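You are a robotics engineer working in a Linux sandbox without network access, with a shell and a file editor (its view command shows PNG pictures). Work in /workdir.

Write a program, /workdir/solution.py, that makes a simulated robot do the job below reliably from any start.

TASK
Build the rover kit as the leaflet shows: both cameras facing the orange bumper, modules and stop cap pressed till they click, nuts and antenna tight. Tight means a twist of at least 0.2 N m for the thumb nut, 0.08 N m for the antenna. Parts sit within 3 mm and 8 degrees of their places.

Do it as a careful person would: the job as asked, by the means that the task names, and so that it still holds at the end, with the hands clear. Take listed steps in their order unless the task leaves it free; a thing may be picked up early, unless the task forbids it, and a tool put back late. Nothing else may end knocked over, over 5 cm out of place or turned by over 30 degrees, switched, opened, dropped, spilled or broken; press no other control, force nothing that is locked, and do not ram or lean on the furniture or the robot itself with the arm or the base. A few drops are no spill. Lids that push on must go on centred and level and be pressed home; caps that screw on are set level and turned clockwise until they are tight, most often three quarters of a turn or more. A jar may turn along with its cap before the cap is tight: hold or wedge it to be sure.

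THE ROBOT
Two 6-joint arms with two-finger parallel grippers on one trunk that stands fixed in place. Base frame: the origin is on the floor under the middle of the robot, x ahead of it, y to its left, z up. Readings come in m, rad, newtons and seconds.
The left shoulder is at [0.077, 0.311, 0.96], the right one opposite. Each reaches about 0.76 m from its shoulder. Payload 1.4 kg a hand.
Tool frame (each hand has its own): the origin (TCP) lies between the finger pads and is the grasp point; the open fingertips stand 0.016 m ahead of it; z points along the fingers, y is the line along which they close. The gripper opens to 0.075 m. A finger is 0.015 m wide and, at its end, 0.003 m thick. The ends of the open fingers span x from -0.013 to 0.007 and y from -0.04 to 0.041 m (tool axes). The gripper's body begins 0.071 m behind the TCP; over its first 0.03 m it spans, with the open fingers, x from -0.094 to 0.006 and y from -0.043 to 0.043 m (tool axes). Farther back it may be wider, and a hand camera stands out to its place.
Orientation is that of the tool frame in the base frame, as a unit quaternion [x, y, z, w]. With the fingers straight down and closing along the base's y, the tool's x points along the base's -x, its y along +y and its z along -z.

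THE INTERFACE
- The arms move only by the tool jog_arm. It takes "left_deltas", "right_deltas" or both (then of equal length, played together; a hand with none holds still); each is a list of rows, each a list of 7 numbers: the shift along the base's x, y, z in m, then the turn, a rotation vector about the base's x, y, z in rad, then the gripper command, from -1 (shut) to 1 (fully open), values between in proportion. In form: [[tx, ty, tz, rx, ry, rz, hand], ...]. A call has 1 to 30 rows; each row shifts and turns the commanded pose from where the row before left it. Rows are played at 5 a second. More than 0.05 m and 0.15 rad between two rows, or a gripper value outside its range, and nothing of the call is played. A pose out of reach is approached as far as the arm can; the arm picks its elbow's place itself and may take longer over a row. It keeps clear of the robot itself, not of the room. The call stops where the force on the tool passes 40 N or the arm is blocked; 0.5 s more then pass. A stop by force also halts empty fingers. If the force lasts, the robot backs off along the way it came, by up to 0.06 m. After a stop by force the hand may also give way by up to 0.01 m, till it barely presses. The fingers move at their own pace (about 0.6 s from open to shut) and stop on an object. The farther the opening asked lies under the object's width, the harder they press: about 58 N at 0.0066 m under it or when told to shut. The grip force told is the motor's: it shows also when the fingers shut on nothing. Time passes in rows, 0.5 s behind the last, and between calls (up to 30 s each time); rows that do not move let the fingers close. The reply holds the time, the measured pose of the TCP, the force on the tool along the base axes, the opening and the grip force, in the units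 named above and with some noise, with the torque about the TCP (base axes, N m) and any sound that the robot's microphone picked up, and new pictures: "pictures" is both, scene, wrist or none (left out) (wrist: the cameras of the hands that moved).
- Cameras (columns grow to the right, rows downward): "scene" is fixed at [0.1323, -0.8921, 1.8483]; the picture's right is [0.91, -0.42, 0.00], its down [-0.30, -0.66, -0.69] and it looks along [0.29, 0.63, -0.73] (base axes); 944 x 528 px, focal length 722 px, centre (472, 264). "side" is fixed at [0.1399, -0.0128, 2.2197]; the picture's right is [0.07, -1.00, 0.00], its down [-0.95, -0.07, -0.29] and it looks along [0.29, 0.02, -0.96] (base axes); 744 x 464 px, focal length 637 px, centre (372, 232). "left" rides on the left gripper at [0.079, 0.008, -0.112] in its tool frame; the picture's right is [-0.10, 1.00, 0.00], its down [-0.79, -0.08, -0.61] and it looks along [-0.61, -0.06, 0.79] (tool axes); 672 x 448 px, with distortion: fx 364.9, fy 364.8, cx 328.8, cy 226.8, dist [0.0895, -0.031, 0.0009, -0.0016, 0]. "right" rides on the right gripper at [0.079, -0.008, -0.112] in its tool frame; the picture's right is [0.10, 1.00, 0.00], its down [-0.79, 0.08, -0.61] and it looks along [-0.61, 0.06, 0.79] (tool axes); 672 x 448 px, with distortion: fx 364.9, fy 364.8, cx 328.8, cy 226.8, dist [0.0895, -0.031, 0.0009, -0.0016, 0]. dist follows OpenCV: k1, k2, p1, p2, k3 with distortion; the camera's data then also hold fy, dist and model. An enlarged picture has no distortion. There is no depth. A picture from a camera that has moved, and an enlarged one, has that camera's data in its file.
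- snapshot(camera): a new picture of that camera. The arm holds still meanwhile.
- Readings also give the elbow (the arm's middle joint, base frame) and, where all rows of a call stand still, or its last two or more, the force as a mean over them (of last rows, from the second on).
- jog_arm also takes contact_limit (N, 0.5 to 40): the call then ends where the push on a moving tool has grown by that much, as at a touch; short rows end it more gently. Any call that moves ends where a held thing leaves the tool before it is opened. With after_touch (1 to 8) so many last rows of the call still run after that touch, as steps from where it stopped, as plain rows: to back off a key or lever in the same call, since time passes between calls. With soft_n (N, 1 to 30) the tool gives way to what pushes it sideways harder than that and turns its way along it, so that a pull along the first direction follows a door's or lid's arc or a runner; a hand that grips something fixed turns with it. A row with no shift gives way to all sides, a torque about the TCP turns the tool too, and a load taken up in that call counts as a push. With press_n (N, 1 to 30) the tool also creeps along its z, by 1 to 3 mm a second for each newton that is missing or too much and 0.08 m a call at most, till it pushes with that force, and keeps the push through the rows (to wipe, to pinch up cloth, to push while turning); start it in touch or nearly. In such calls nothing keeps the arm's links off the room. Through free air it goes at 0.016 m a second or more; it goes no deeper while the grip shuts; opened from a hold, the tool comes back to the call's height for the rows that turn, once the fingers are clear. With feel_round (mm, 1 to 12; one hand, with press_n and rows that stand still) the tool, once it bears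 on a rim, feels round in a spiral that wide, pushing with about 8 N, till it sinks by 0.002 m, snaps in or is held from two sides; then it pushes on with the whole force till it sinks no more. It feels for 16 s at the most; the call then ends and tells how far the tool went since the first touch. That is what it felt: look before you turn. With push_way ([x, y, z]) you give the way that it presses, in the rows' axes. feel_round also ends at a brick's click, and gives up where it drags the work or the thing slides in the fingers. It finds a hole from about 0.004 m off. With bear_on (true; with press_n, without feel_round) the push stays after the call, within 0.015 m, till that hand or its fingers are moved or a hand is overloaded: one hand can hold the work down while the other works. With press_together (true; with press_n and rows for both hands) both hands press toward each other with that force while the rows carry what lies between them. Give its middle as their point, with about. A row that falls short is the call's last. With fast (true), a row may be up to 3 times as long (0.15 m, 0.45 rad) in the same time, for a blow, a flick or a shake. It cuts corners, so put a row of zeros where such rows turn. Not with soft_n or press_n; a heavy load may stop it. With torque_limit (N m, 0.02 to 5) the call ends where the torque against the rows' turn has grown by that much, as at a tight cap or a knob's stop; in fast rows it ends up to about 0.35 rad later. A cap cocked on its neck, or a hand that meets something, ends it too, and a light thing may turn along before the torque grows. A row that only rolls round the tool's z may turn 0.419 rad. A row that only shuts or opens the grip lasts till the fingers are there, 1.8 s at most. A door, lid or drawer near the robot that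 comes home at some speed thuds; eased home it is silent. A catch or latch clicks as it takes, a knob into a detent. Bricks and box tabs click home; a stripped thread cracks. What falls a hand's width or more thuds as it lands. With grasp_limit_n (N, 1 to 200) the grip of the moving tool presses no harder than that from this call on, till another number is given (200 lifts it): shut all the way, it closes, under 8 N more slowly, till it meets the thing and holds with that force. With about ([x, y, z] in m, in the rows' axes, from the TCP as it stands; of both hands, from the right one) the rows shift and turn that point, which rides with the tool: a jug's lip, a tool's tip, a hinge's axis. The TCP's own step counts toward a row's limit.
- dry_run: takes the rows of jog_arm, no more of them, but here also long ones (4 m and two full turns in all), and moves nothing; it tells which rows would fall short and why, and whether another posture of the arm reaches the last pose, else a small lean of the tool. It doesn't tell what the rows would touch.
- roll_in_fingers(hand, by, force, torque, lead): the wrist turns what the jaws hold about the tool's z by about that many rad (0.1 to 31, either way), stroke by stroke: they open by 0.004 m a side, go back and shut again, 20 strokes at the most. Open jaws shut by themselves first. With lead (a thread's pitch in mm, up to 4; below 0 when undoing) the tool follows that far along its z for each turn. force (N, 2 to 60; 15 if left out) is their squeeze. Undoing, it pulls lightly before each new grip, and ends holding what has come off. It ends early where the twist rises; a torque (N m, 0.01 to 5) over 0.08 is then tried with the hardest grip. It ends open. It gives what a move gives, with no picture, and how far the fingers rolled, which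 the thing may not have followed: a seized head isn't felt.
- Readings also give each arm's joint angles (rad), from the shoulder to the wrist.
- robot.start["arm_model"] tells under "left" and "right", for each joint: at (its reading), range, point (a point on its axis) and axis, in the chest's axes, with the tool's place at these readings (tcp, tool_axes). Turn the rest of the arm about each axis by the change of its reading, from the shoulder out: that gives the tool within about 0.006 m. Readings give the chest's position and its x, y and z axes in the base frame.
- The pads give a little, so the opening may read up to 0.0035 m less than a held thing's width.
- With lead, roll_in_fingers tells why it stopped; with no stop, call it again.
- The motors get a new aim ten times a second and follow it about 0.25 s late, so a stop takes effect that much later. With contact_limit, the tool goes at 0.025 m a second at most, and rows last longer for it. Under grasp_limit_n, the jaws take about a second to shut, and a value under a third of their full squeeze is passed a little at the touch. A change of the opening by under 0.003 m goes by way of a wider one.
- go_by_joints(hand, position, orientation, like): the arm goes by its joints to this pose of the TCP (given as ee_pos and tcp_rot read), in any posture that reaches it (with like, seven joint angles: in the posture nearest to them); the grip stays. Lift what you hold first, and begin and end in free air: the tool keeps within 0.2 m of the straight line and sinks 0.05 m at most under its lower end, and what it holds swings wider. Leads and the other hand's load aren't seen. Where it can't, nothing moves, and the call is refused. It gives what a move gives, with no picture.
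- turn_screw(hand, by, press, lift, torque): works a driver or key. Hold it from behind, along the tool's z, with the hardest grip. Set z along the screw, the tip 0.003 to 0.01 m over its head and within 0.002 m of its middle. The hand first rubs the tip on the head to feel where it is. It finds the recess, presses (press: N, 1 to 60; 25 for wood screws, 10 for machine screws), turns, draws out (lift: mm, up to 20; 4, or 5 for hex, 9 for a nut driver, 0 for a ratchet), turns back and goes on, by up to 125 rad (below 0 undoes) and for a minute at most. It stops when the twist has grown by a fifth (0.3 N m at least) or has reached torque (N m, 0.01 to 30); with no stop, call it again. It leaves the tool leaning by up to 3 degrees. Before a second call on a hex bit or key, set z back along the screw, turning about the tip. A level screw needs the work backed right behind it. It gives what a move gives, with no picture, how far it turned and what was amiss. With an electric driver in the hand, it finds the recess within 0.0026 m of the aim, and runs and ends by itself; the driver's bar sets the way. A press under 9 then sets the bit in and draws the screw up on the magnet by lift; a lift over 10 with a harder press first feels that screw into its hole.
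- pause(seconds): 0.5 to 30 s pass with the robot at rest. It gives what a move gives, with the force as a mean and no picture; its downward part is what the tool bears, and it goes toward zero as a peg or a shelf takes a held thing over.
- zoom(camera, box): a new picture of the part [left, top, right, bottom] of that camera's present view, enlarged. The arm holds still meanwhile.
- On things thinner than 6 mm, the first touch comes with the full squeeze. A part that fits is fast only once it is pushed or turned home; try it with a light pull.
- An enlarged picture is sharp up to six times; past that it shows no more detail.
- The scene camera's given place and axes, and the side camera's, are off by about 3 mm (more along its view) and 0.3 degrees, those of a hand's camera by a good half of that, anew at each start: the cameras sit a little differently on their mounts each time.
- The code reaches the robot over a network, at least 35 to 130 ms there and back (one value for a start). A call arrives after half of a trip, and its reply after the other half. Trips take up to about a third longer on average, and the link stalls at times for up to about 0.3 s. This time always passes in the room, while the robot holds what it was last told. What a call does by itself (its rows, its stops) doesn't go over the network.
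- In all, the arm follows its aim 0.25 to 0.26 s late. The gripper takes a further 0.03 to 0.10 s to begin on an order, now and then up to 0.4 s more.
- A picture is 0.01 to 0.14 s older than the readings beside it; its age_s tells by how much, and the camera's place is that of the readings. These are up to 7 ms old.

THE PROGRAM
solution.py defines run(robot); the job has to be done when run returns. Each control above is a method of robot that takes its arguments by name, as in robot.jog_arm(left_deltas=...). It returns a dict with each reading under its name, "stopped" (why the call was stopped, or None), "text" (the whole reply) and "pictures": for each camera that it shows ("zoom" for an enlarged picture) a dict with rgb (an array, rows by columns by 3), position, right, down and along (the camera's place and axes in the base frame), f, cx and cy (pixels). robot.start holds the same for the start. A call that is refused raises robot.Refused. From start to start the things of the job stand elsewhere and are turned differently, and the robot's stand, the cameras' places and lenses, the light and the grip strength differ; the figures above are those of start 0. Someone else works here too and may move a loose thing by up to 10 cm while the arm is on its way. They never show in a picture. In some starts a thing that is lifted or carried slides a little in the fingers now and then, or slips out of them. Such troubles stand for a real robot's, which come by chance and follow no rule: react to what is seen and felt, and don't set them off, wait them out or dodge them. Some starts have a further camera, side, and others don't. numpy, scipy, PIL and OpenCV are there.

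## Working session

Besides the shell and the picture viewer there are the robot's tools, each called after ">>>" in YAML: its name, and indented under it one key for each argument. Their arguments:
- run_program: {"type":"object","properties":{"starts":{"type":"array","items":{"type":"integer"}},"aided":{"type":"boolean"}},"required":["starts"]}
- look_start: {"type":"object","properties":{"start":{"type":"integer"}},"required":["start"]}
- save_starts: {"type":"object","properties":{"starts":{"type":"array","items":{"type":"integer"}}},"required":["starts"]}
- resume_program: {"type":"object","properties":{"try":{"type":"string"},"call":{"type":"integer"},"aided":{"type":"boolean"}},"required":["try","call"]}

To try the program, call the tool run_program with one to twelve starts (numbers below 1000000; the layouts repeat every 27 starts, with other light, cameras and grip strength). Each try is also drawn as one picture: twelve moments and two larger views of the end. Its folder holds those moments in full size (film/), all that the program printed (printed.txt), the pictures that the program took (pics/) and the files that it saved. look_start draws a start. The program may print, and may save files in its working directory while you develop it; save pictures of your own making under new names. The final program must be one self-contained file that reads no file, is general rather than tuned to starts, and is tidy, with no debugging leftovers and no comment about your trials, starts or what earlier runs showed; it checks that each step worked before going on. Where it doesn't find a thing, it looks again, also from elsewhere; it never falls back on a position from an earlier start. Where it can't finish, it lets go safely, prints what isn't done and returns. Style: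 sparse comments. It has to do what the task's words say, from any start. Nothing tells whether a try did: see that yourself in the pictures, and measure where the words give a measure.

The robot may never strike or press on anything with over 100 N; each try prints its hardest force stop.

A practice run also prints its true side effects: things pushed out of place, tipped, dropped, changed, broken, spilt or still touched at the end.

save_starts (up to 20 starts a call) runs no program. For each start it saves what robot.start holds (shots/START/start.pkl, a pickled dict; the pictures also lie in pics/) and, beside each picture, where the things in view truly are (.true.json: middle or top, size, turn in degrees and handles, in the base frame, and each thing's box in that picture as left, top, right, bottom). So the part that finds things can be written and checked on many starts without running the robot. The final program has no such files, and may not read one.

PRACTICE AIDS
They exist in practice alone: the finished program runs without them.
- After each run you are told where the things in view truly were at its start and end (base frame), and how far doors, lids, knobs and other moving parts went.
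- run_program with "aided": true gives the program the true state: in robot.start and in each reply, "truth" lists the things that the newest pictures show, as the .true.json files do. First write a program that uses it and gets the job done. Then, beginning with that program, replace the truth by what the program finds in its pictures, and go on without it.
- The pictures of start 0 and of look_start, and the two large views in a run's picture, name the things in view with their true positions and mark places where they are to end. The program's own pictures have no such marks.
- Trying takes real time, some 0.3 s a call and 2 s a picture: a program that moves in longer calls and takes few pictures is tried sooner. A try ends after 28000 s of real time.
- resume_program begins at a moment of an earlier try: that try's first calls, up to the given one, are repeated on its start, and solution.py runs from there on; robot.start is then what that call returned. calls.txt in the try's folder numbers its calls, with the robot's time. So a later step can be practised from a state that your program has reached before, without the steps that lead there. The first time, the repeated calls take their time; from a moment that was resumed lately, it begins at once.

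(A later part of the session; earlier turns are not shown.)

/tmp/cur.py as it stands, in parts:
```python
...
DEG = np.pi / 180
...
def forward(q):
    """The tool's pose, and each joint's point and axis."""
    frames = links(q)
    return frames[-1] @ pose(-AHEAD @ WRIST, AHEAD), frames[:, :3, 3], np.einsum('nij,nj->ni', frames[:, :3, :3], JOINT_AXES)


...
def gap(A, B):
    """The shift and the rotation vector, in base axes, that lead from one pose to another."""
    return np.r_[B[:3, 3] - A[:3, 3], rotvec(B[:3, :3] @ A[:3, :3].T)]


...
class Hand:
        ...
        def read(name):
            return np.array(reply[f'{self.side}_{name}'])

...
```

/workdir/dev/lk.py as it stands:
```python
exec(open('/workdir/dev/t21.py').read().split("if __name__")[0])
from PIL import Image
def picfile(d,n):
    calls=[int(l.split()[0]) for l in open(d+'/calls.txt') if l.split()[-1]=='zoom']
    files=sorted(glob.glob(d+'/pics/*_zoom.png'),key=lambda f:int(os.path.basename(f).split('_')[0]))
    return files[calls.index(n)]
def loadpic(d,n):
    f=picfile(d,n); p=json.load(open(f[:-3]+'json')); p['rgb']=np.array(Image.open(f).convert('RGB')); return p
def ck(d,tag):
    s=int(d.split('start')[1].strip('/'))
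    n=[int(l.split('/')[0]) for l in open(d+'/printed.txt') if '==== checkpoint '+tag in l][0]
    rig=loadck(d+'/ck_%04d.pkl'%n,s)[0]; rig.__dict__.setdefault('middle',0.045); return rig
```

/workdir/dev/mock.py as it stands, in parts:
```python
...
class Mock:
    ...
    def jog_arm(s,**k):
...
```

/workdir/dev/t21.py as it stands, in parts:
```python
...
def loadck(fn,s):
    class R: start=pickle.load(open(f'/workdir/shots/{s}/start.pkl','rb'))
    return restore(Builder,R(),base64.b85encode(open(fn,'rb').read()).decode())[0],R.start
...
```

```bash
cd /workdir; sed -n '120,200p' dev/tail.py | cut -c1-260; grep -n "slipped out\|seconds=0.6" runs/029_start73/solution.py src/*.py; grep -A3 "left the tool" runs/029_start104/printed.txt | cut -c1-150 | head; sed -n '473,477p' runs/029_start73/calls.txt
```

```text
            DBG['seat']=None; DBG['elbow']=[]
            if time.time()-T0>GUARD and n[0].isdigit(): say('TIME GUARD'); continue
            try: f(rig); DBG['elbow'] and say('ELBOW %.0f %s %s'%min(DBG['elbow']))
            except Failed as e:
                if not n[0].isdigit() or int(n.split()[0])<15 or any(h.held for h in rig.hands): raise
                say('FAILED (going on)',e)
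    except Failed as e: say('FAILED',e)
    except Exception: say('CRASH',traceback.format_exc())
    finally: pickle.dump(DBG['log'],open('log.pkl','wb')); say('wall',{k:round(v) for k,v in DBG.get('wall',{}).items()},'cpu %.0f'%time.process_time()); print(' '*1500)

_paint=paint
def paint(view,body,*a,**k):
    r=_paint(view,body,*a,**k); c=sys._getframe(1).f_code.co_name
    say('    paint',c,'v%s'%getattr(view,'number','?'),'%.2f'%r); return r
def _match(self,r,x,views,part,*a,**k):
    if sys._getframe(2).f_code.co_name=='spot': say('  spotfit',save_fit(part,r),'%.2f'%r,'| moved',mm(gap(x,part.T)))
wrap_method(Finder,'match',lambda self,views,part,*a,**k:(sys._getframe(2).f_code.co_name=='spot' and DBG.pop('fits',0),part.T)[1],_match)
wrap_method(Finder,'askew',lambda self,*a:say('> ASKEW'),lambda self,r,x,part,near:say('  askew',r,save_fit(),'at %.0f %.0f %.0f yaw %.0f lean %.0f'%(*(part.T[:3,3]*1000),yaw_of(part.T)/DEG,lean_of(part.T)/DEG)))
wrap_method(Finder,'face',lambda self,part:yaw_of(part.T),lambda self,r,x,part:say('> FACE %.0f -> %.0f'%(x/DEG,yaw_of(part.T)/DEG)))
runs/029_start73/solution.py:1068:                    self.call('pause', seconds=0.6)
runs/029_start73/solution.py:1074:                raise Lost(part, 'slipped out')
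src/e_rig.py:100:                    self.call('pause', seconds=0.6)
src/e_rig.py:106:                raise Lost(part, 'slipped out')
519/711    >> jog_arm [] stopped in row 7 (left hand): the held thing left the tool; the commanded pose is now the measured one
the nut slipped out
520/712 > RECOVER
522/719 > REVIEW
--
561/767    >> jog_arm [] stopped in row 3 (left hand): the held thing left the tool; the commanded pose is now the measured one
the nut slipped out
561/767 > RECOVER
563/774 > REVIEW
473 617.5 s jog_arm
474 618.7 s jog_arm
475 623.0 s jog_arm
476 627.4 s jog_arm
477 628.5 s pause
```

```bash
cd /workdir; awk '/checkpoint 12/{f=1} f' runs/029_start101/printed.txt | cut -c1-230 | head -70
```

```text
412/582 ==== checkpoint 12 long spacer
412/582 PLAN long spacer 0.83 right tilt 55 head 13 0.2s
415/588   track v[415] x1 all 0.72 base 0.70/317 long  0.77/70 | moved -0.2 0.2 0.0 0.0 0.0 0.0
416/590     r move n 6 err 0.7 -32.4 12.9 0.6 3.5 -1.6 w 32.2 e 30
417/591     r move n 2 err 0.4 -32.1 14.6 0.6 3.0 -1.7 w 32.2 e 30
418/592     r move n 2 err 1.9 -31.3 14.9 0.3 3.0 -1.7 w 32.2 e 29
419/594     r move n 8 err 1.3 -31.8 13.7 0.1 3.2 -1.7 w 32.2 e 30
420/595     r move n 2 err 1.5 -33.0 13.5 0.1 2.9 -2.0 w 32.2 e 30
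421/596     r move n 2 err 1.0 -32.0 13.3 0.3 3.1 -1.7 w 32.2 e 30
422/597     r grip w 17.1 50.3
423/598     r move n 4 err 0.4 -32.9 14.0 0.2 3.1 -1.7 w 17.1 e 30
428/607   track v[427, 428] x10 all 0.59 base 0.45/15 long  0.47/162 | moved -21.8 -10.5 -4.1 -2.0 3.0 2.4
429/613     r move n 10 err 0.4 -30.7 7.5 -0.6 3.7 -1.4 w 16.6 e -55
432/614   track v[431, 432] x10 all 0.58 base 0.45/24 long  0.32/162 | moved -1.0 -0.5 0.1 -0.0 0.1 -0.1
434/614   track v[433, 434] x10 all 0.64 base 0.60/25 long  0.44/163 | moved 0.0 0.0 0.0 0.0 0.0 0.0
the long spacer is not to be made out in the fingers
434/614 > REVIEW
441/623   track v[440, 441] x10 all 0.57 long  0.39/176 | moved -0.8 -0.4 1.0 0.0 -0.1 -0.0
443/623   track v[442, 443] x10 all 0.64 long  0.48/130 | moved -22.4 -12.0 -3.6 -6.4 11.5 1.4
444/631     r move n 8 err 0.4 -31.2 11.8 0.4 3.9 -1.2 w 16.6 e -27
447/632   track v[446, 447] x10 all 0.62 long  0.35/127 | moved -0.8 -0.6 -0.5 -0.0 0.0 -0.2
449/632   track v[448, 449] x10 all 0.66 long  0.43/128 | moved -0.0 -0.0 0.1 0.0 -0.0 -0.0
the long spacer is not to be made out in the fingers
449/632 > REVIEW
456/641   track v[455, 456] x10 all 0.57 long  0.39/121 | moved -1.1 -0.5 1.1 0.1 -0.1 -0.1
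458/641   track v[457, 458] x10 all 0.70 long  0.63/114 | moved -29.7 -14.9 -7.5 -10.2 21.0 -0.1
459/648     r move n 7 err 0.3 -31.5 13.6 0.7 4.0 -0.3 w 16.6 e -1
462/649   track v[461, 462] x10 all 0.57 long  0.23/107 | moved -1.6 -0.6 0.2 0.0 0.0 -0.1
464/649   track v[463, 464] x10 all 0.61 long  0.35/121 | moved 0.0 -0.0 -0.1 -0.0 0.0 -0.0
the long spacer is not to be made out in the fingers
464/649 > REVIEW
471/656   track v[470, 471] x10 all 0.58 long  0.32/120 | moved -1.1 0.1 1.3 0.1 -0.2 0.0
473/656   track v[472, 473] x10 all 0.60 long  0.42/111 | moved 0.0 0.1 0.1 -0.0 -0.0 0.0
the long spacer is not to be made out in the fingers
473/656 > REVIEW
480/665   track v[479, 480] x10 all 0.52 long  0.29/113 | moved -1.6 0.1 0.6 0.1 0.0 -0.0
482/665   track v[481, 482] x10 all 0.58 long  0.40/108 | moved -0.0 0.1 -0.1 -0.0 0.0 0.0
the long spacer is not to be made out in the fingers
482/665 > REVIEW
489/672   track v[488, 489] x10 all 0.50 long  0.27/119 | moved -1.8 -0.3 0.6 0.0 -0.0 0.1
491/672   track v[490, 491] x10 all 0.63 long  0.50/111 | moved -21.8 -13.2 -1.6 -10.6 20.2 5.0
492/678     r move n 8 err 1.3 -32.1 13.7 0.7 4.1 1.1 w 16.6 e 10
495/680   track v[494, 495] x10 all 0.58 long  0.22/106 | moved -1.9 -0.2 -0.3 0.1 0.1 0.1
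497/680   track v[496, 497] x10 all 0.61 long  0.32/127 | moved -0.0 -0.0 -0.1 -0.0 0.0 -0.0
the long spacer is not to be made out in the fingers
497/680 > REVIEW
506/694   track v[505, 506] x10 all 0.30 long  0.30/87 | moved -1.5 -0.8 -0.0 0.0 0.1 -0.0
508/694   track v[507, 508] x10 all 0.23 long  0.23/106 | moved 0.0 -0.1 -0.0 -0.0 -0.0 -0.0
the long spacer is not to be made out in the fingers
Stopped: the long spacer could not be fitted. Not done: long spacer, long spacer, top deck, nut, nut, nut, stop cap, lidar, antenna, mast.
510/704 ==== checkpoint end
514/705 wall {'jog_arm': 883, 'pause': 116, 'zoom': 344} cpu 145
                                                                                                                                                                                                                                      
```

```bash
cd /workdir; awk '/checkpoint 8/{f=1} f' runs/029_start85/printed.txt | cut -c1-200 | head -50; grep PART runs/029_start85/printed.txt | grep -v spacer
```

```text
234/306 ==== checkpoint 8 stereo camera
237/310     paint <genexpr> v237 0.84
237/310     paint <genexpr> v237 0.55
237/310 > FACE -79 -> -79
237/310 PLAN stereo camera 0.42 right tilt 44 head 101 0.5s
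237/310 > RELAY
240/317   track v[240] x1 all 0.77 base 0.75/84 stere 0.79/112 | moved 0.3 2.3 0.0 0.0 0.0 -0.2 deck 0.1
241/318     r move n 2 err -0.4 -0.3 0.9 0.1 0.4 -0.1 w 37.7 e 12
242/320     r move n 3 err -1.1 0.4 0.2 -0.2 0.0 -0.0 w 37.7 e 13
243/321     r grip w 23.2 52.5
244/322     r move n 4 err 0.6 -0.2 0.3 -0.0 -0.3 0.0 w 23.2 e 12
244/322 > SET_DOWN
250/330   track v[249, 250] x1 all 0.75 base 0.79/86 drive 0.48/16 stere 0.72/257 | moved -0.3 -0.2 -0.3 0.1 -1.1 0.1 deck -0.0 | off -0.3 -0.4 23.4 0.2 -1.4 0.3
251/333     r move n 4 err 0.2 0.4 -0.8 0.1 -0.2 0.1 w 23.2 e 14
252/334     r move n 3 err 0.0 -0.4 -0.5 -0.2 0.1 -0.0 push [ 0.  0. -1.] F [-2.0, 0.2, 2.0] M [0.1, -0.02, -0.02] w 23.2 e 14
253/335     r move n 2 err 0.2 0.0 -0.2 0.0 -0.0 -0.0 push [ 0.   0.  -0.4] F [-1.9, 0.3, 1.5] M [0.03, -0.02, -0.04] w 23.2 e 14
254/336     r grip w 47.9 0.1
255/337     r move n 4 err -0.9 -0.6 0.5 -0.2 0.0 0.0 w 47.9 e 12
255/337 PLAN stereo camera 1.00 right tilt 44 head 83 0.0s
258/341   track v[258] x1 all 0.73 base 0.56/112 stere 0.78/113 | moved -0.3 0.4 0.0 0.0 -0.0 -0.0 deck -0.1 | off -0.4 -0.1 0.0 0.0 -0.0 -0.1
259/342     r move n 2 err -0.9 0.1 0.5 0.0 0.0 -0.0 w 38.0 e 15
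260/343     r move n 3 err -1.7 0.8 -1.1 0.1 0.3 0.0 w 38.0 e 16
261/344     r move n 1 err 2.2 0.2 1.2 0.0 -0.2 0.1 w 38.0 e 15
262/345     r move n 1 err -0.6 -0.5 -0.2 0.0 0.1 -0.3 w 38.0 e 16
263/346     r grip w 23.7 52.7
264/348     r move n 4 err 0.9 -0.4 -0.5 0.0 0.3 0.1 w 23.7 e 14
266/354    >> jog_arm [] stopped in row 8 (right hand): the held thing left the tool; the commanded pose is now the measured one
the stereo camera slipped out
267/356 > RECOVER
269/366 > REVIEW
274/367   confirm stereo camera scene True at 447 -225 740 yaw 56 | v274:0.41/223 v274:0.70/126
275/367   spotfit v[275] x1 all 0.74 base 0.66/40 stere 0.71/127 0.71 | moved 0.0 0.0 0.0 -0.0 -0.1 -0.0
275/367     paint spot v275 0.90
275/367   spot stereo camera None True
278/374     paint <genexpr> v278 0.99
278/374     paint <genexpr> v278 0.70
278/374 > FACE 56 -> 56
278/374 PLAN stereo camera 0.10 0.4s
278/374 > RELAY
278/374 > RAKE
the stereo camera is out of reach
278/374 > RECOVER
279/407 > REVIEW
284/408   spotfit v[284] x1 all 0.74 base 0.67/40 stere 0.71/126 0.71 | moved 0.0 0.1 0.0 -0.0 -0.2 0.1
284/408     paint spot v284 0.90
284/408   spot stereo camera None True
287/414     paint <genexpr> v287 0.99
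287/414     paint <genexpr> v287 0.68
287/414 > FACE 56 -> 56
287/414 PLAN stereo camera 0.10 0.5s
33/34 PART base 636.8 41.3 740.1 -91.2
33/34 PART plywood deck 632.4 266.7 756.0 -89.6
33/34 PART top deck 672.9 -200.9 756.0 -84.9
33/34 PART rack 468.6 44.2 739.9 -87.6
33/34 PART antenna 473.3 -65.8 747.9 -87.6
33/34 PART mast 475.4 -118.6 747.9 -87.5
33/34 PART computer 705.4 432.2 740.0 -102.7
33/34 PART battery 472.6 291.2 740.0 -102.3
33/34 PART driver 463.2 419.8 740.0 -85.7
33/34 PART stereo camera 441.4 -258.9 740.0 -78.8
33/34 PART lidar 747.2 -362.2 740.0 -90.0
33/34 PART stop cap 495.9 -253.5 740.0 -90.0
33/34 PART nut 585.2 -349.8 740.0 -90.0
33/34 PART nut 445.3 -354.7 740.0 -90.0
33/34 PART nut 514.1 -350.9 740.0 -90.0
33/34 PART bars 632.4 266.7 740.0 -89.6
33/34 PART bars 672.9 -200.9 740.0 -84.9
```

```bash
cd /workdir; awk '/checkpoint 10/{f=1} /checkpoint 12/{f=0} f' runs/029_start101/printed.txt | grep ' r move\|>>\|==\|> \|PLAN\|route' | cut -c1-200 | tail -40; echo; echo "--- all unusual replies"; cat runs/029_*/printed.txt runs/028_*/printed.txt runs/02[4-6]_*/printed.txt | grep '>>' | sed 's/^[0-9/ ]*>> //' | sed 's/[0-9.]\+/N/g' | cut -c1-220 | sort | uniq -c | sort -rn | head -30
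```

```text
305/396 ==== checkpoint 10 computer
305/396 PLAN computer 0.10 0.3s
305/396 > DRAG
305/396 > RELAY
305/396 > RAKE
319/457 > STOW
347/498 PLAN computer 0.10 0.3s
347/498 > DRAG
357/511 PLAN computer 1.00 left tilt 44 head -50 0.0s
386/549 ==== checkpoint 11 long spacer
386/549 PLAN long spacer 0.86 left tilt 44 head -33 0.1s

--- all unusual replies
    163 jog_arm [] stopped in row N (left hand): the torque grew by the amount asked; the commanded pose is now the measured one
    120 jog_arm ['heard: snap'] 
     62 jog_arm [] stopped in row N (right hand): the torque grew by the amount asked; the commanded pose is now the measured one
      8 jog_arm [] stopped in row N (right hand): the held thing left the tool; the commanded pose is now the measured one
      8 jog_arm [] stopped in row N (left hand): the held thing left the tool; the commanded pose is now the measured one
      4 jog_arm ['heard: snap'] stopped in row N (right hand): the arm was blocked (hand on something outside); the commanded pose is now the measured one
      3 jog_arm [] stopped in row N (left hand): the force on the tool passed its limit at N N (the readings are from after the stop); the commanded pose is now the measured one
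      2 jog_arm [] stopped in row N (right hand): the force on the tool passed its limit at N N (the readings are from after the stop); the commanded pose is now the measured one
      1 jog_arm ['heard: pop'] 
```

View /workdir/runs/029_start85/v0275.jpg

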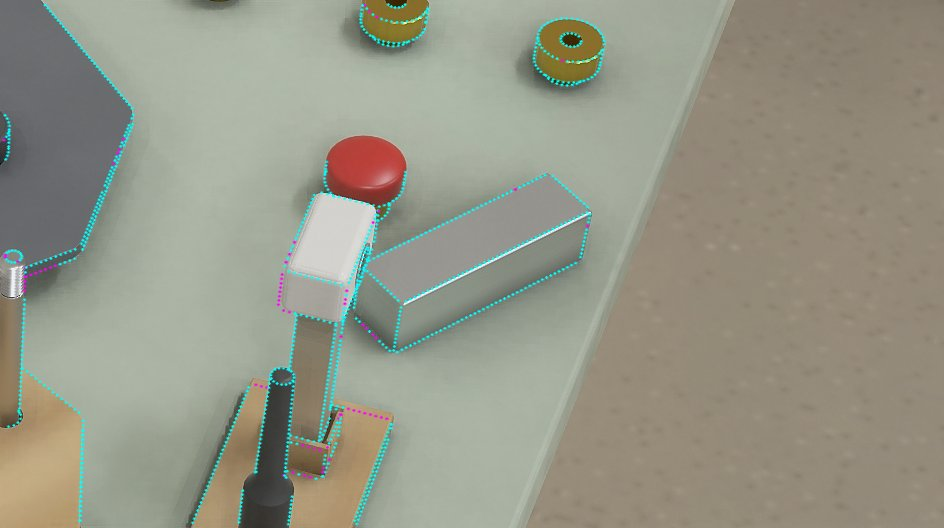

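```bash
cd /workdir; cat > dev/t62.py <<'EOF'
exec(open('/workdir/dev/t47.py').read().split("if __name__")[0])
import sys
for d in sys.argv[1:]:
    s=int(d.split('start')[1])
    if not os.path.exists('/workdir/shots/%d'%s): s=s%27
    out={'left':[],'right':[]}
    for f in sorted(glob.glob(d+'/ck_*.pkl')):
        rig,tag=loadck(f,s)[:2]
        for h in rig.hands:
            g=gap(forward(h.q)[0],h.order)
            out[h.side].append('%s:%.0f,%.0f,%.0f/%.0f'%(tag.split()[0],*(g[:3]*1000),np.linalg.norm(g[3:])/DEG))
    for k in out: print(d[-8:],k[0],' '.join(out[k]))
EOF
python3 dev/t62.py runs/029_start101 runs/029_start99 runs/029_start80; grep -h "slipped out" runs/0[12]*/printed.txt | sort | uniq -c; awk '/checkpoint 10/{f=1} /checkpoint 12/{f=0} f' runs/029_start101/printed.txt | cut -c1-120 | grep -v "l move"; sed -n '305,415p' runs/029_start101/calls.txt | grep jog | awk '{printf "%s:%s ", $1,$2}'
```

```text
      4 the battery slipped out
      3 the computer slipped out
      5 the nut slipped out
      3 the stereo camera slipped out
      3 the top deck slipped out
305/396 ==== checkpoint 10 computer
305/396 PLAN computer 0.10 0.3s
305/396 > DRAG
305/396 > RELAY
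305/396 > RAKE
309/432   track v[309] x1 all 0.73 mast 0.72/106 stop  0.43/42 | moved 0.4 0.1 -0.0 -0.0 0.0 0.6
313/436     l grip w 20.6 49.5
319/457 > STOW
326/474   track v[325, 326] x1 all 0.70 base 0.48/215 mast 0.73/217 | moved 0.7 1.6 -0.4 0.3 -0.2 0.2 | off 1.3 1.8 32.4
330/477   track v[329, 330] x1 all 0.70 base 0.45/193 mast 0.75/224 | moved -1.7 0.3 -0.1 0.1 0.2 -0.0 | off -2.2 0.7 21
334/479   track v[333, 334] x1 all 0.70 base 0.47/193 mast 0.75/225 | moved -0.6 0.3 0.7 0.0 -0.1 0.1 | off -1.5 1.2 20.
340/488     l grip w 46.2 0.1
344/490   track v[343, 344] x1 all 0.69 base 0.47/205 mast 0.71/218 | moved -0.6 0.8 0.8 -0.1 -0.2 0.1 | off -0.3 1.1 0.
347/498   spotfit v[347] x1 all 0.80 compu 0.80/161 0.80 | moved 2.4 0.6 0.1 -0.3 0.1 7.0
347/498     paint spot v347 0.95
347/498   spot computer left True
347/498 PLAN computer 0.10 0.3s
347/498 > DRAG
350/502   track v[350] x1 all 0.86 compu 0.86/139 | moved 0.3 -2.0 0.0 0.1 -0.1 0.6
357/511   track v[357] x1 all 0.87 compu 0.87/101 | moved 1.6 0.4 0.1 0.0 0.0 -4.3
357/511 PLAN computer 1.00 left tilt 44 head -50 0.0s
360/517   track v[360] x1 all 0.72 base 0.40/88 compu 0.84/94 | moved -0.0 1.9 0.0 -0.1 -0.1 -0.1
367/525     l grip w 49.0 50.4
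374/537   track v[373, 374] x1 all 0.78 base 0.78/212 compu 0.79/205 | moved 1.6 3.4 -0.5 0.5 -0.2 0.6 | off 1.5 3.7 32.
378/540   track v[377, 378] x1 all 0.74 base 0.79/214 compu 0.76/226 | moved -0.0 -0.2 -0.1 -0.0 0.0 0.1 | off -0.0 -0.3
382/547     l grip w 61.9 0.1
386/549   track v[385, 386] x1 all 0.75 base 0.77/294 compu 0.75/185 | moved 1.4 0.2 0.2 -0.1 -0.4 0.1 | off 0.6 0.1 -0.
386/549 ==== checkpoint 11 long spacer
386/549 PLAN long spacer 0.86 left tilt 44 head -33 0.1s
389/556   track v[389] x1 all 0.72 base 0.70/188 long  0.77/79 | moved -1.1 0.4 0.0 -0.0 0.0 0.1
392/559     l grip w 16.9 50.3
397/567   track v[396, 397] x1 all 0.79 base 0.75/44 long  0.80/114 | moved 1.5 1.3 -0.3 -0.7 -0.1 0.2 | off 1.2 1.9 76.
401/569   track v[400, 401] x1 all 0.80 base 0.78/67 long  0.80/111 | moved 0.5 -0.1 -0.4 -0.0 0.1 -0.1 | off 0.7 1.0 62
408/580     l grip w 41.9 0.1
412/582   track v[411, 412] x1 all 0.78 base 0.73/22 long  0.79/125 | moved 1.3 0.0 -0.7 -0.0 -0.4 0.0 | off -0.6 -0.3 -
306:425.7 307:430.6 310:432.9 311:433.7 312:435.1 313:436.1 314:437.5 315:447.0 316:449.5 317:451.3 318:455.5 319:457.3 320:459.6 321:470.1 322:471.8 323:472.8 327:475.6 331:477.7 335:479.9 336:480.7 337:484.3 338:485.5 339:486.5 340:487.5 341:488.9 345:496.8 348:501.2 351:503.6 352:504.8 353:507.2 354:508.1 355:509.9 358:516.1 361:518.7 362:519.6 363:520.4 364:521.7 365:522.5 366:523.3 367:524.8 368:526.2 369:529.5 370:534.7 371:535.9 375:538.6 379:543.8 380:545.0 381:546.0 382:547.0 383:548.4 387:554.7 390:557.2 391:558.4 392:559.4 393:560.7 394:565.6 398:568.1 402:570.3 403:573.9 404:575.3 405:576.6 406:578.0 407:579.0 408:580.0 409:581.4 413:586.5 Traceback (most recent call last):
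  File "/workdir/dev/t62.py", line 11, in <module>
    out[h.side].append('%s:%.0f,%.0f,%.0f/%.0f'%(tag.split()[0],*(g[:3]*1000),np.linalg.norm(g[3:])/DEG))
                                                 ^^^^^^^^^
AttributeError: 'dict' object has no attribute 'split'
```

```bash
cd /workdir; sed -i "s/tag.split()\[0\]/f[-7:-4]/" dev/t62.py; python3 dev/t62.py runs/029_start101 runs/029_start99 runs/029_start80 runs/029_start75; sed -n '296,305p' runs/029_start101/calls.txt
```

```text
start101 l 034:-1,0,0/0 054:1,0,4/0 078:-0,-0,5/0 107:1,0,5/1 136:1,0,6/0 166:2,-1,6/1 195:2,-0,7/1 222:2,-2,6/1 267:-0,-2,-1/0 305:1,-1,3/1 386:2,-3,10/1 412:1,-3,10/1 510:-0,-2,1/1
start101 r 034:1,2,0/0 054:-0,-0,2/0 078:1,-0,-3/0 107:1,-0,-2/0 136:3,2,5/0 166:1,-2,1/0 195:2,-0,4/1 222:1,1,3/1 267:1,-1,5/0 305:2,-2,5/1 386:-9,44,-26/6 412:-9,44,-26/6 510:-9,39,-24/6
_start99 l 046:-4,2,2/0 066:-1,2,5/0 101:1,-0,7/1 129:-0,0,6/1 157:0,0,9/1 189:-1,0,7/1 220:-1,2,7/0 250:-1,1,7/0 321:2,3,7/1 362:-4,2,2/0 402:-2,2,6/0 430:-0,1,5/1 457:-0,0,6/1 485:-1,2,5/0 512:-4,3,-1/0 659:1,0,6/0 848:-1,-2,-1/0 938:-0,-1,-1/0 966:-2,1,-2/0 030:-1,1,-2/0 137:-0,1,-3/1 163:-0,-0,0/0
_start99 r 046:-1,-1,0/0 066:-2,-1,4/0 101:-1,0,-2/0 129:0,1,2/0 157:-0,1,3/0 189:-1,1,-0/0 220:-0,3,-3/1 250:-1,2,2/0 321:-0,1,6/1 362:1,-1,4/0 402:-0,0,3/0 430:1,1,3/0 457:1,-1,2/0 485:-1,1,-2/0 512:2,0,4/0 659:2,-0,-2/0 848:-0,0,8/0 938:-0,0,-1/0 966:-1,1,1/0 030:1,-1,6/0 137:0,-0,-1/0 163:-2,-1,1/0
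_start80 l 034:1,-2,-1/0 054:-1,1,5/1 086:-0,-1,6/1 118:-0,-2,6/1 149:0,-0,-3/0 179:-2,-1,-2/1 208:1,-2,7/0 243:1,-1,8/1 275:-1,1,2/1 313:-0,1,5/0 349:0,0,6/0 376:2,0,7/1 412:-0,-0,-4/1 440:1,-1,6/1 466:-1,-1,-3/1 624:-0,-0,2/0 769:-2,1,-2/0 894:-2,0,1/0 939:-1,1,-1/1 964:-3,1,-1/1 069:-0,-1,-2/0 105:-1,0,-1/0
_start80 r 034:-1,1,-3/1 054:-1,-0,4/0 086:-1,0,-1/0 118:-2,2,3/0 149:-0,2,8/1 179:-1,1,6/0 208:-2,2,-1/0 243:-2,2,2/1 275:-1,1,3/0 313:0,1,7/1 349:-2,0,3/0 376:-3,3,-1/0 412:-1,1,9/0 440:-2,3,1/0 466:-2,-0,7/1 624:-2,1,-0/0 769:0,-1,7/1 894:0,-0,6/0 939:0,-1,8/1 964:1,-1,6/0 069:-1,-1,-3/1 105:-1,-4,-4/1
_start75 l 033:1,-1,-2/1 053:-0,1,4/0 081:2,1,7/1 106:2,-0,6/1 137:1,-2,-3/0 166:2,-0,5/1 193:1,-1,6/1 225:1,-1,6/0 266:1,-1,-1/1 322:1,-0,3/0 377:1,-1,5/1 403:-0,-2,6/1 432:-1,-2,-3/0 459:1,-2,5/0 486:0,-0,-3/0 664:1,0,7/1 857:-1,-2,-2/0 958:0,1,-1/0 992:1,0,6/1 019:0,-1,-4/1 148:0,0,7/1 177:-2,0,-2/0
_start75 r 033:0,2,-2/1 053:-0,-1,4/0 081:0,1,4/0 106:1,1,3/0 137:1,1,7/1 166:-0,-0,2/0 193:-0,0,2/0 225:0,0,1/0 266:2,-0,8/1 322:1,0,6/1 377:3,0,6/1 403:1,2,-2/1 432:2,1,8/1 459:1,3,-2/1 486:1,1,-2/1 664:0,-0,-0/0 857:-0,-1,6/1 958:-0,-1,-2/0 992:0,-0,-4/0 019:-0,-0,-2/0 148:-1,-1,-3/0 177:-3,-3,-3/1
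296 384.8 s jog_arm
297 386.3 s jog_arm
298 389.9 s jog_arm
299 391.2 s jog_arm
300 392.4 s jog_arm
301 393.4 s jog_arm
302 394.9 s jog_arm
303 396.0 s pause
304 396.1 s zoom
305 396.1 s zoom
```

```bash
cd /workdir; grep -H "wall" runs/029_*/printed.txt | cut -c1-150; ls -l --time-style=full-iso runs/029_*/printed.txt runs/029_*/solution.py runs/029_*/film.png | awk '{print $7,$9}' | cut -c1-8,19- | sort | head -40
cat > solution.py <<'EOF'
import numpy as np
def run(robot):
    def show(tag,r):
        print(tag,'t',r['time'],'L',r['left_ee_pos'],'R',r['right_ee_pos'],{k:v for k,v in r.items() if not k.startswith(('left','right','chest')) and k not in('text','pictures','time')})
        print('   ',[l for l in r['text'].split('\n') if not l.startswith(('left','right','chest','time'))])
    def go(tag,L=None,R=None,**k):
        a={}
        if L: a['left_deltas']=[list(L[:3])+[0,0,0,1]]*L[3]
        if R: a['right_deltas']=[list(R[:3])+[0,0,0,1]]*R[3]
        r=robot.jog_arm(**a,**k); show(tag,r)
    go('fwd',(0.02,0,0,4),(0.02,0,0,4))
    go('down',(0,0,-0.01,3),(0,0,-0.01,3))
    go('up',(0,0,0.01,2),(0,0,0.01,2))
    go('stop left',(0,-0.01,0,6),contact_limit=0.5)
    go('right up 20',None,(0,0,0.01,2))
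    go('too high',None,(0,0,0.03,10))
    go('back 100',None,(0,0,-0.02,5))
    go('toward each other',(0,-0.03,0,12),(0,0.03,0,12))
    go('right on',None,(0,0.02,0,10))
    go('right back 100',None,(0,-0.02,0,5))
EOF
```

```text
runs/029_start101/printed.txt:514/705 wall {'jog_arm': 883, 'pause': 116, 'zoom': 344} cpu 145
runs/029_start104/printed.txt:1216/2273 wall {'jog_arm': 4802, 'pause': 252, 'zoom': 426} cpu 152
runs/029_start113/printed.txt:148/168 wall {'jog_arm': 163, 'pause': 34, 'zoom': 136} cpu 31
runs/029_start65/printed.txt:1170/2286 wall {'jog_arm': 4555, 'pause': 226, 'zoom': 426} cpu 151
runs/029_start67/printed.txt:1127/2241 wall {'jog_arm': 4662, 'pause': 220, 'zoom': 397} cpu 120
runs/029_start73/printed.txt:574/795 wall {'jog_arm': 1093, 'pause': 170, 'zoom': 416} cpu 147
runs/029_start75/printed.txt:1181/2481 wall {'jog_arm': 5326, 'pause': 236, 'zoom': 402} cpu 128
runs/029_start78/printed.txt:1063/2134 wall {'jog_arm': 4334, 'pause': 206, 'zoom': 390} cpu 122
runs/029_start79/printed.txt:1114/2263 wall {'jog_arm': 4648, 'pause': 245, 'zoom': 422} cpu 151
runs/029_start80/printed.txt:1109/2196 wall {'jog_arm': 4568, 'pause': 218, 'zoom': 390} cpu 125
runs/029_start85/printed.txt:329/612 wall {'jog_arm': 651, 'pause': 84, 'zoom': 214} cpu 264
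runs/029_start99/printed.txt:1167/2230 wall {'jog_arm': 4747, 'pause': 220, 'zoom': 408} cpu 122
00:00:00 runs/029_start101/film.png
00:00:00 runs/029_start104/film.png
00:00:00 runs/029_start113/film.png
00:00:00 runs/029_start65/film.png
00:00:00 runs/029_start67/film.png
00:00:00 runs/029_start73/film.png
00:00:00 runs/029_start75/film.png
00:00:00 runs/029_start78/film.png
00:00:00 runs/029_start79/film.png
00:00:00 runs/029_start80/film.png
00:00:00 runs/029_start85/film.png
00:00:00 runs/029_start99/film.png
13:09:59 runs/029_start85/solution.py
13:10:02 runs/029_start101/solution.py
13:10:03 runs/029_start104/solution.py
13:10:04 runs/029_start79/solution.py
13:10:46 runs/029_start78/solution.py
13:10:48 runs/029_start75/solution.py
13:10:49 runs/029_start99/solution.py
13:10:53 runs/029_start67/solution.py
13:11:50 runs/029_start73/solution.py
13:11:51 runs/029_start65/solution.py
13:11:52 runs/029_start113/solution.py
13:11:58 runs/029_start80/solution.py
13:18:04 runs/029_start113/printed.txt
13:31:26 runs/029_start85/printed.txt
13:35:40 runs/029_start101/printed.txt
13:42:38 runs/029_start73/printed.txt
14:35:18 runs/029_start78/printed.txt
14:40:39 runs/029_start80/printed.txt
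14:41:14 runs/029_start67/printed.txt
14:41:35 runs/029_start79/printed.txt
14:41:47 runs/029_start65/printed.txt
14:42:48 runs/029_start99/printed.txt
14:44:42 runs/029_start104/printed.txt
14:52:46 runs/029_start75/printed.txt
```

>>> run_program:
  starts: [0]

```text
start 0: the program ran to its end; ended at 14 s after 10 calls; force stops 0; side effects: none; picture: runs/031_start0/film.png
truly, at the start (base frame, m): rover base middle [0.635, 0.035, 0.82], turned -88.0 degrees; short spacer middle [0.468, 0.217, 0.766], turned -91.0 degrees; long spacer middle [0.466, 0.083, 0.773], turned -91.0 degrees; short spacer middle [0.467, 0.173, 0.766], turned -91.0 degrees; long spacer middle [0.465, 0.038, 0.773], turned -91.0 degrees; short spacer middle [0.466, 0.128, 0.766], turned -91.0 degrees; long spacer middle [0.464, -0.007, 0.773], turned -91.0 degrees; plywood deck middle [0.694, 0.268, 0.764], turned -87.0 degrees; top deck middle [0.677, -0.204, 0.767], turned -89.0 degrees; rover battery middle [0.482, 0.305, 0.753], turned -94.0 degrees; rover computer middle [0.611, 0.434, 0.753], turned -78.0 degrees; camera mast middle [0.462, -0.105, 0.799], turned -91.0 degrees; motor driver middle [0.517, 0.421, 0.752], turned -72.0 degrees; stereo camera middle [0.451, -0.23, 0.753], turned -113.0 degrees; thumb nut middle [0.466, -0.328, 0.748], turned 163.0 degrees; thumb nut middle [0.514, -0.376, 0.748], turned -170.0 degrees
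truly, at the end (base frame, m): rover base middle [0.635, 0.035, 0.82], turned -88.0 degrees; short spacer middle [0.468, 0.217, 0.766], turned -91.0 degrees; long spacer middle [0.466, 0.083, 0.773], turned -91.0 degrees; short spacer middle [0.467, 0.173, 0.766], turned -91.0 degrees; long spacer middle [0.465, 0.038, 0.773], turned -91.0 degrees; short spacer middle [0.466, 0.128, 0.766], turned -91.0 degrees; long spacer middle [0.464, -0.007, 0.773], turned -91.0 degrees; plywood deck middle [0.694, 0.268, 0.764], turned -87.0 degrees; top deck middle [0.677, -0.204, 0.767], turned -89.0 degrees; rover battery middle [0.482, 0.305, 0.753], turned -94.0 degrees; rover computer middle [0.611, 0.434, 0.753], turned -78.0 degrees; camera mast middle [0.462, -0.105, 0.799], turned -91.0 degrees; motor driver middle [0.517, 0.421, 0.752], turned -72.0 degrees; stereo camera middle [0.451, -0.23, 0.753], turned -113.0 degrees; thumb nut middle [0.466, -0.328, 0.748], turned 163.0 degrees; thumb nut middle [0.514, -0.376, 0.748], turned -170.0 degrees
fwd t 1.4 L [0.3412, 0.4627, 0.9805] R [0.3391, -0.464, 0.9815] {'stopped': None}
    []
down t 2.5 L [0.3412, 0.4638, 0.9524] R [0.3381, -0.4638, 0.9529] {'stopped': None}
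    []
up t 3.5 L [0.3413, 0.4633, 0.9698] R [0.3385, -0.463, 0.9701] {'stopped': None}
    []
stop left t 4.2 L [0.3413, 0.4636, 0.9695] R [0.3388, -0.4641, 0.9698] {'stopped': "stopped in row 1 (left hand): the force on the tool changed by as much as was asked; the commanded pose now lies on the row's line, as far along as the tool got", 'stopped in row 1 (left hand)': "the force on the tool changed by as much as was asked; the commanded pose now lies on the row's line, as far along as the tool got"}
    ["stopped in row 1 (left hand): the force on the tool changed by as much as was asked; the commanded pose now lies on the row's line, as far along as the tool got"]
right up 20 t 5.1 L [0.3414, 0.4636, 0.9695] R [0.3381, -0.4638, 0.9899] {'stopped': None}
    []
too high t 6.1 L [0.3414, 0.4636, 0.9695] R [0.3385, -0.4635, 1.0173] {'stopped': None}
    []
back 100 t 7.6 L [0.3414, 0.4636, 0.9696] R [0.3367, -0.4646, 0.9202] {'stopped': None}
    []
toward each other t 10.6 L [0.3408, 0.1008, 0.9721] R [0.3362, -0.1008, 0.9172] {'stopped': None}
    []
right on t 12.0 L [0.3409, 0.1009, 0.9722] R [0.3359, -0.0363, 0.9177] {'stopped': None}
    []
right back 100 t 13.8 L [0.3409, 0.1008, 0.9722] R [0.3358, -0.1377, 0.9158] {'stopped': None}
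    []
```

```bash
cd /workdir; cat > solution.py <<'EOF'
import numpy as np
def run(robot):
    known=set()
    def go(tag,L=None,R=None,rot=(0,0,0),**k):
        a={}
        if L: a['left_deltas']=[list(L[:3])+[0,0,0,1]]*L[3]
        if R: a['right_deltas']=[list(R[:3])+[*rot,1]]*R[3]
        r=robot.jog_arm(**a,**k)
        if not known: known.update(r)
        print(tag,'t',r['time'],'L',r['left_ee_pos'],'R',r['right_ee_pos'],[l for l in r['text'].split('\n') if l.split(':')[0] not in known])
    go('fwd',(0.02,0,0,4),(0.02,0,0,4)); print(sorted(known))
    go('too high',None,(0,0,0.03,10))
    go('back 100',None,(0,0,-0.02,5))
    go('slowly too high',None,(0,0,0.004,30))
    go('back 100',None,(0,0,-0.02,5))
    go('toward each other',(0,-0.03,0,12),(0,0.03,0,12))
    go('right on',None,(0,0.02,0,10))
    go('right back 100',None,(0,-0.02,0,5))
    go('both, left free',(0.002,0,0,20),(0,0.01,0,20))
    go('right back 300',(0.01,0,0,1),(0,-0.02,0,1))
    go('right back 300',None,(0,-0.02,0,15))
    go('roll',None,(0,0,0,28),(0,0,0.14))
EOF
```

```text
(no output)
```

>>> run_program:
  starts: [0]

```text
start 0: the program ran to its end; ended at 28 s after 12 calls; force stops 0; side effects: none; picture: runs/032_start0/film.png
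truly, at the start (base frame, m): rover base middle [0.635, 0.035, 0.82], turned -88.0 degrees; short spacer middle [0.468, 0.217, 0.766], turned -91.0 degrees; long spacer middle [0.466, 0.083, 0.773], turned -91.0 degrees; short spacer middle [0.467, 0.173, 0.766], turned -91.0 degrees; long spacer middle [0.465, 0.038, 0.773], turned -91.0 degrees; short spacer middle [0.466, 0.128, 0.766], turned -91.0 degrees; long spacer middle [0.464, -0.007, 0.773], turned -91.0 degrees; plywood deck middle [0.694, 0.268, 0.764], turned -87.0 degrees; top deck middle [0.677, -0.204, 0.767], turned -89.0 degrees; rover battery middle [0.482, 0.305, 0.753], turned -94.0 degrees; rover computer middle [0.611, 0.434, 0.753], turned -78.0 degrees; camera mast middle [0.462, -0.105, 0.799], turned -91.0 degrees; motor driver middle [0.517, 0.421, 0.752], turned -72.0 degrees; stereo camera middle [0.451, -0.23, 0.753], turned -113.0 degrees; thumb nut middle [0.466, -0.328, 0.748], turned 163.0 degrees; thumb nut middle [0.514, -0.376, 0.748], turned -170.0 degrees
truly, at the end (base frame, m): rover base middle [0.635, 0.035, 0.82], turned -88.0 degrees; short spacer middle [0.468, 0.217, 0.766], turned -91.0 degrees; long spacer middle [0.466, 0.083, 0.773], turned -91.0 degrees; short spacer middle [0.467, 0.173, 0.766], turned -91.0 degrees; long spacer middle [0.465, 0.038, 0.773], turned -91.0 degrees; short spacer middle [0.466, 0.128, 0.766], turned -91.0 degrees; long spacer middle [0.464, -0.007, 0.773], turned -91.0 degrees; plywood deck middle [0.694, 0.268, 0.764], turned -87.0 degrees; top deck middle [0.677, -0.204, 0.767], turned -89.0 degrees; rover battery middle [0.482, 0.305, 0.753], turned -94.0 degrees; rover computer middle [0.611, 0.434, 0.753], turned -78.0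 degrees; camera mast middle [0.462, -0.105, 0.799], turned -91.0 degrees; motor driver middle [0.517, 0.421, 0.752], turned -72.0 degrees; stereo camera middle [0.451, -0.23, 0.753], turned -113.0 degrees; thumb nut middle [0.466, -0.328, 0.748], turned 163.0 degrees; thumb nut middle [0.514, -0.376, 0.748], turned -170.0 degrees
fwd t 1.4 L [0.3412, 0.4627, 0.9805] R [0.3391, -0.464, 0.9815] []
['chest axes', 'chest position', "left joints allow a turn about the tool's z of", 'left_contact_force', 'left_ee_pos', 'left_elbow', 'left_finger_force', 'left_grip_width', 'left_joint angles', 'left_moment', 'left_tcp_rot', 'pictures', "right joints allow a turn about the tool's z of", 'right_contact_force', 'right_ee_pos', 'right_elbow', 'right_finger_force', 'right_grip_width', 'right_joint angles', 'right_moment', 'right_tcp_rot', 'stopped', 'text', 'time']
too high t 2.3 L [0.3415, 0.463, 0.9805] R [0.3381, -0.4622, 1.0179] ['right hand out of reach, approached as far as the arm can: row 2 (row 2: joint 4 at its end (1 is at the shoulder); short by 0.024 m and 0.0 rad)']
back 100 t 3.9 L [0.3415, 0.463, 0.9805] R [0.3369, -0.4637, 0.9189] []
slowly too high t 9.9 L [0.3417, 0.463, 0.9806] R [0.3396, -0.4634, 1.0178] ['right hand out of reach, approached as far as the arm can: row 27 (row 27: joint 4 at its end (1 is at the shoulder); short by 0.006 m and 0.0 rad)']
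back 100 t 11.5 L [0.3417, 0.463, 0.9806] R [0.338, -0.4634, 0.9218] []
toward each other t 14.4 L [0.3437, 0.101, 0.98] R [0.3393, -0.1028, 0.9168] []
right on t 15.8 L [0.3441, 0.1009, 0.9801] R [0.3379, -0.0287, 0.9185] ['right hand out of reach, approached as far as the arm can: row 4 (row 4: the arm would meet the other arm; short by 0.006 m and 0.0 rad)']
right back 100 t 17.4 L [0.3441, 0.1009, 0.9802] R [0.3351, -0.1288, 0.9179] []
both, left free t 20.1 L [0.3619, 0.0998, 0.9822] R [0.3386, -0.0237, 0.9202] ['right hand out of reach, approached as far as the arm can: row 11 (row 11: the arm would meet the other arm; short by 0.005 m and 0.0 rad)']
right back 300 t 20.9 L [0.3712, 0.0996, 0.9809] R [0.3349, -0.0435, 0.9161] []
right back 300 t 24.4 L [0.3714, 0.0994, 0.981] R [0.3362, -0.3437, 0.9196] []
roll t 28.0 L [0.3715, 0.0994, 0.981] R [0.3388, -0.3426, 0.9183] ['right hand out of reach, approached as far as the arm can: row 15 (row 15: joint 6 at its end (1 is at the shoulder); short by 0.001 m and 0.07 rad)']
```

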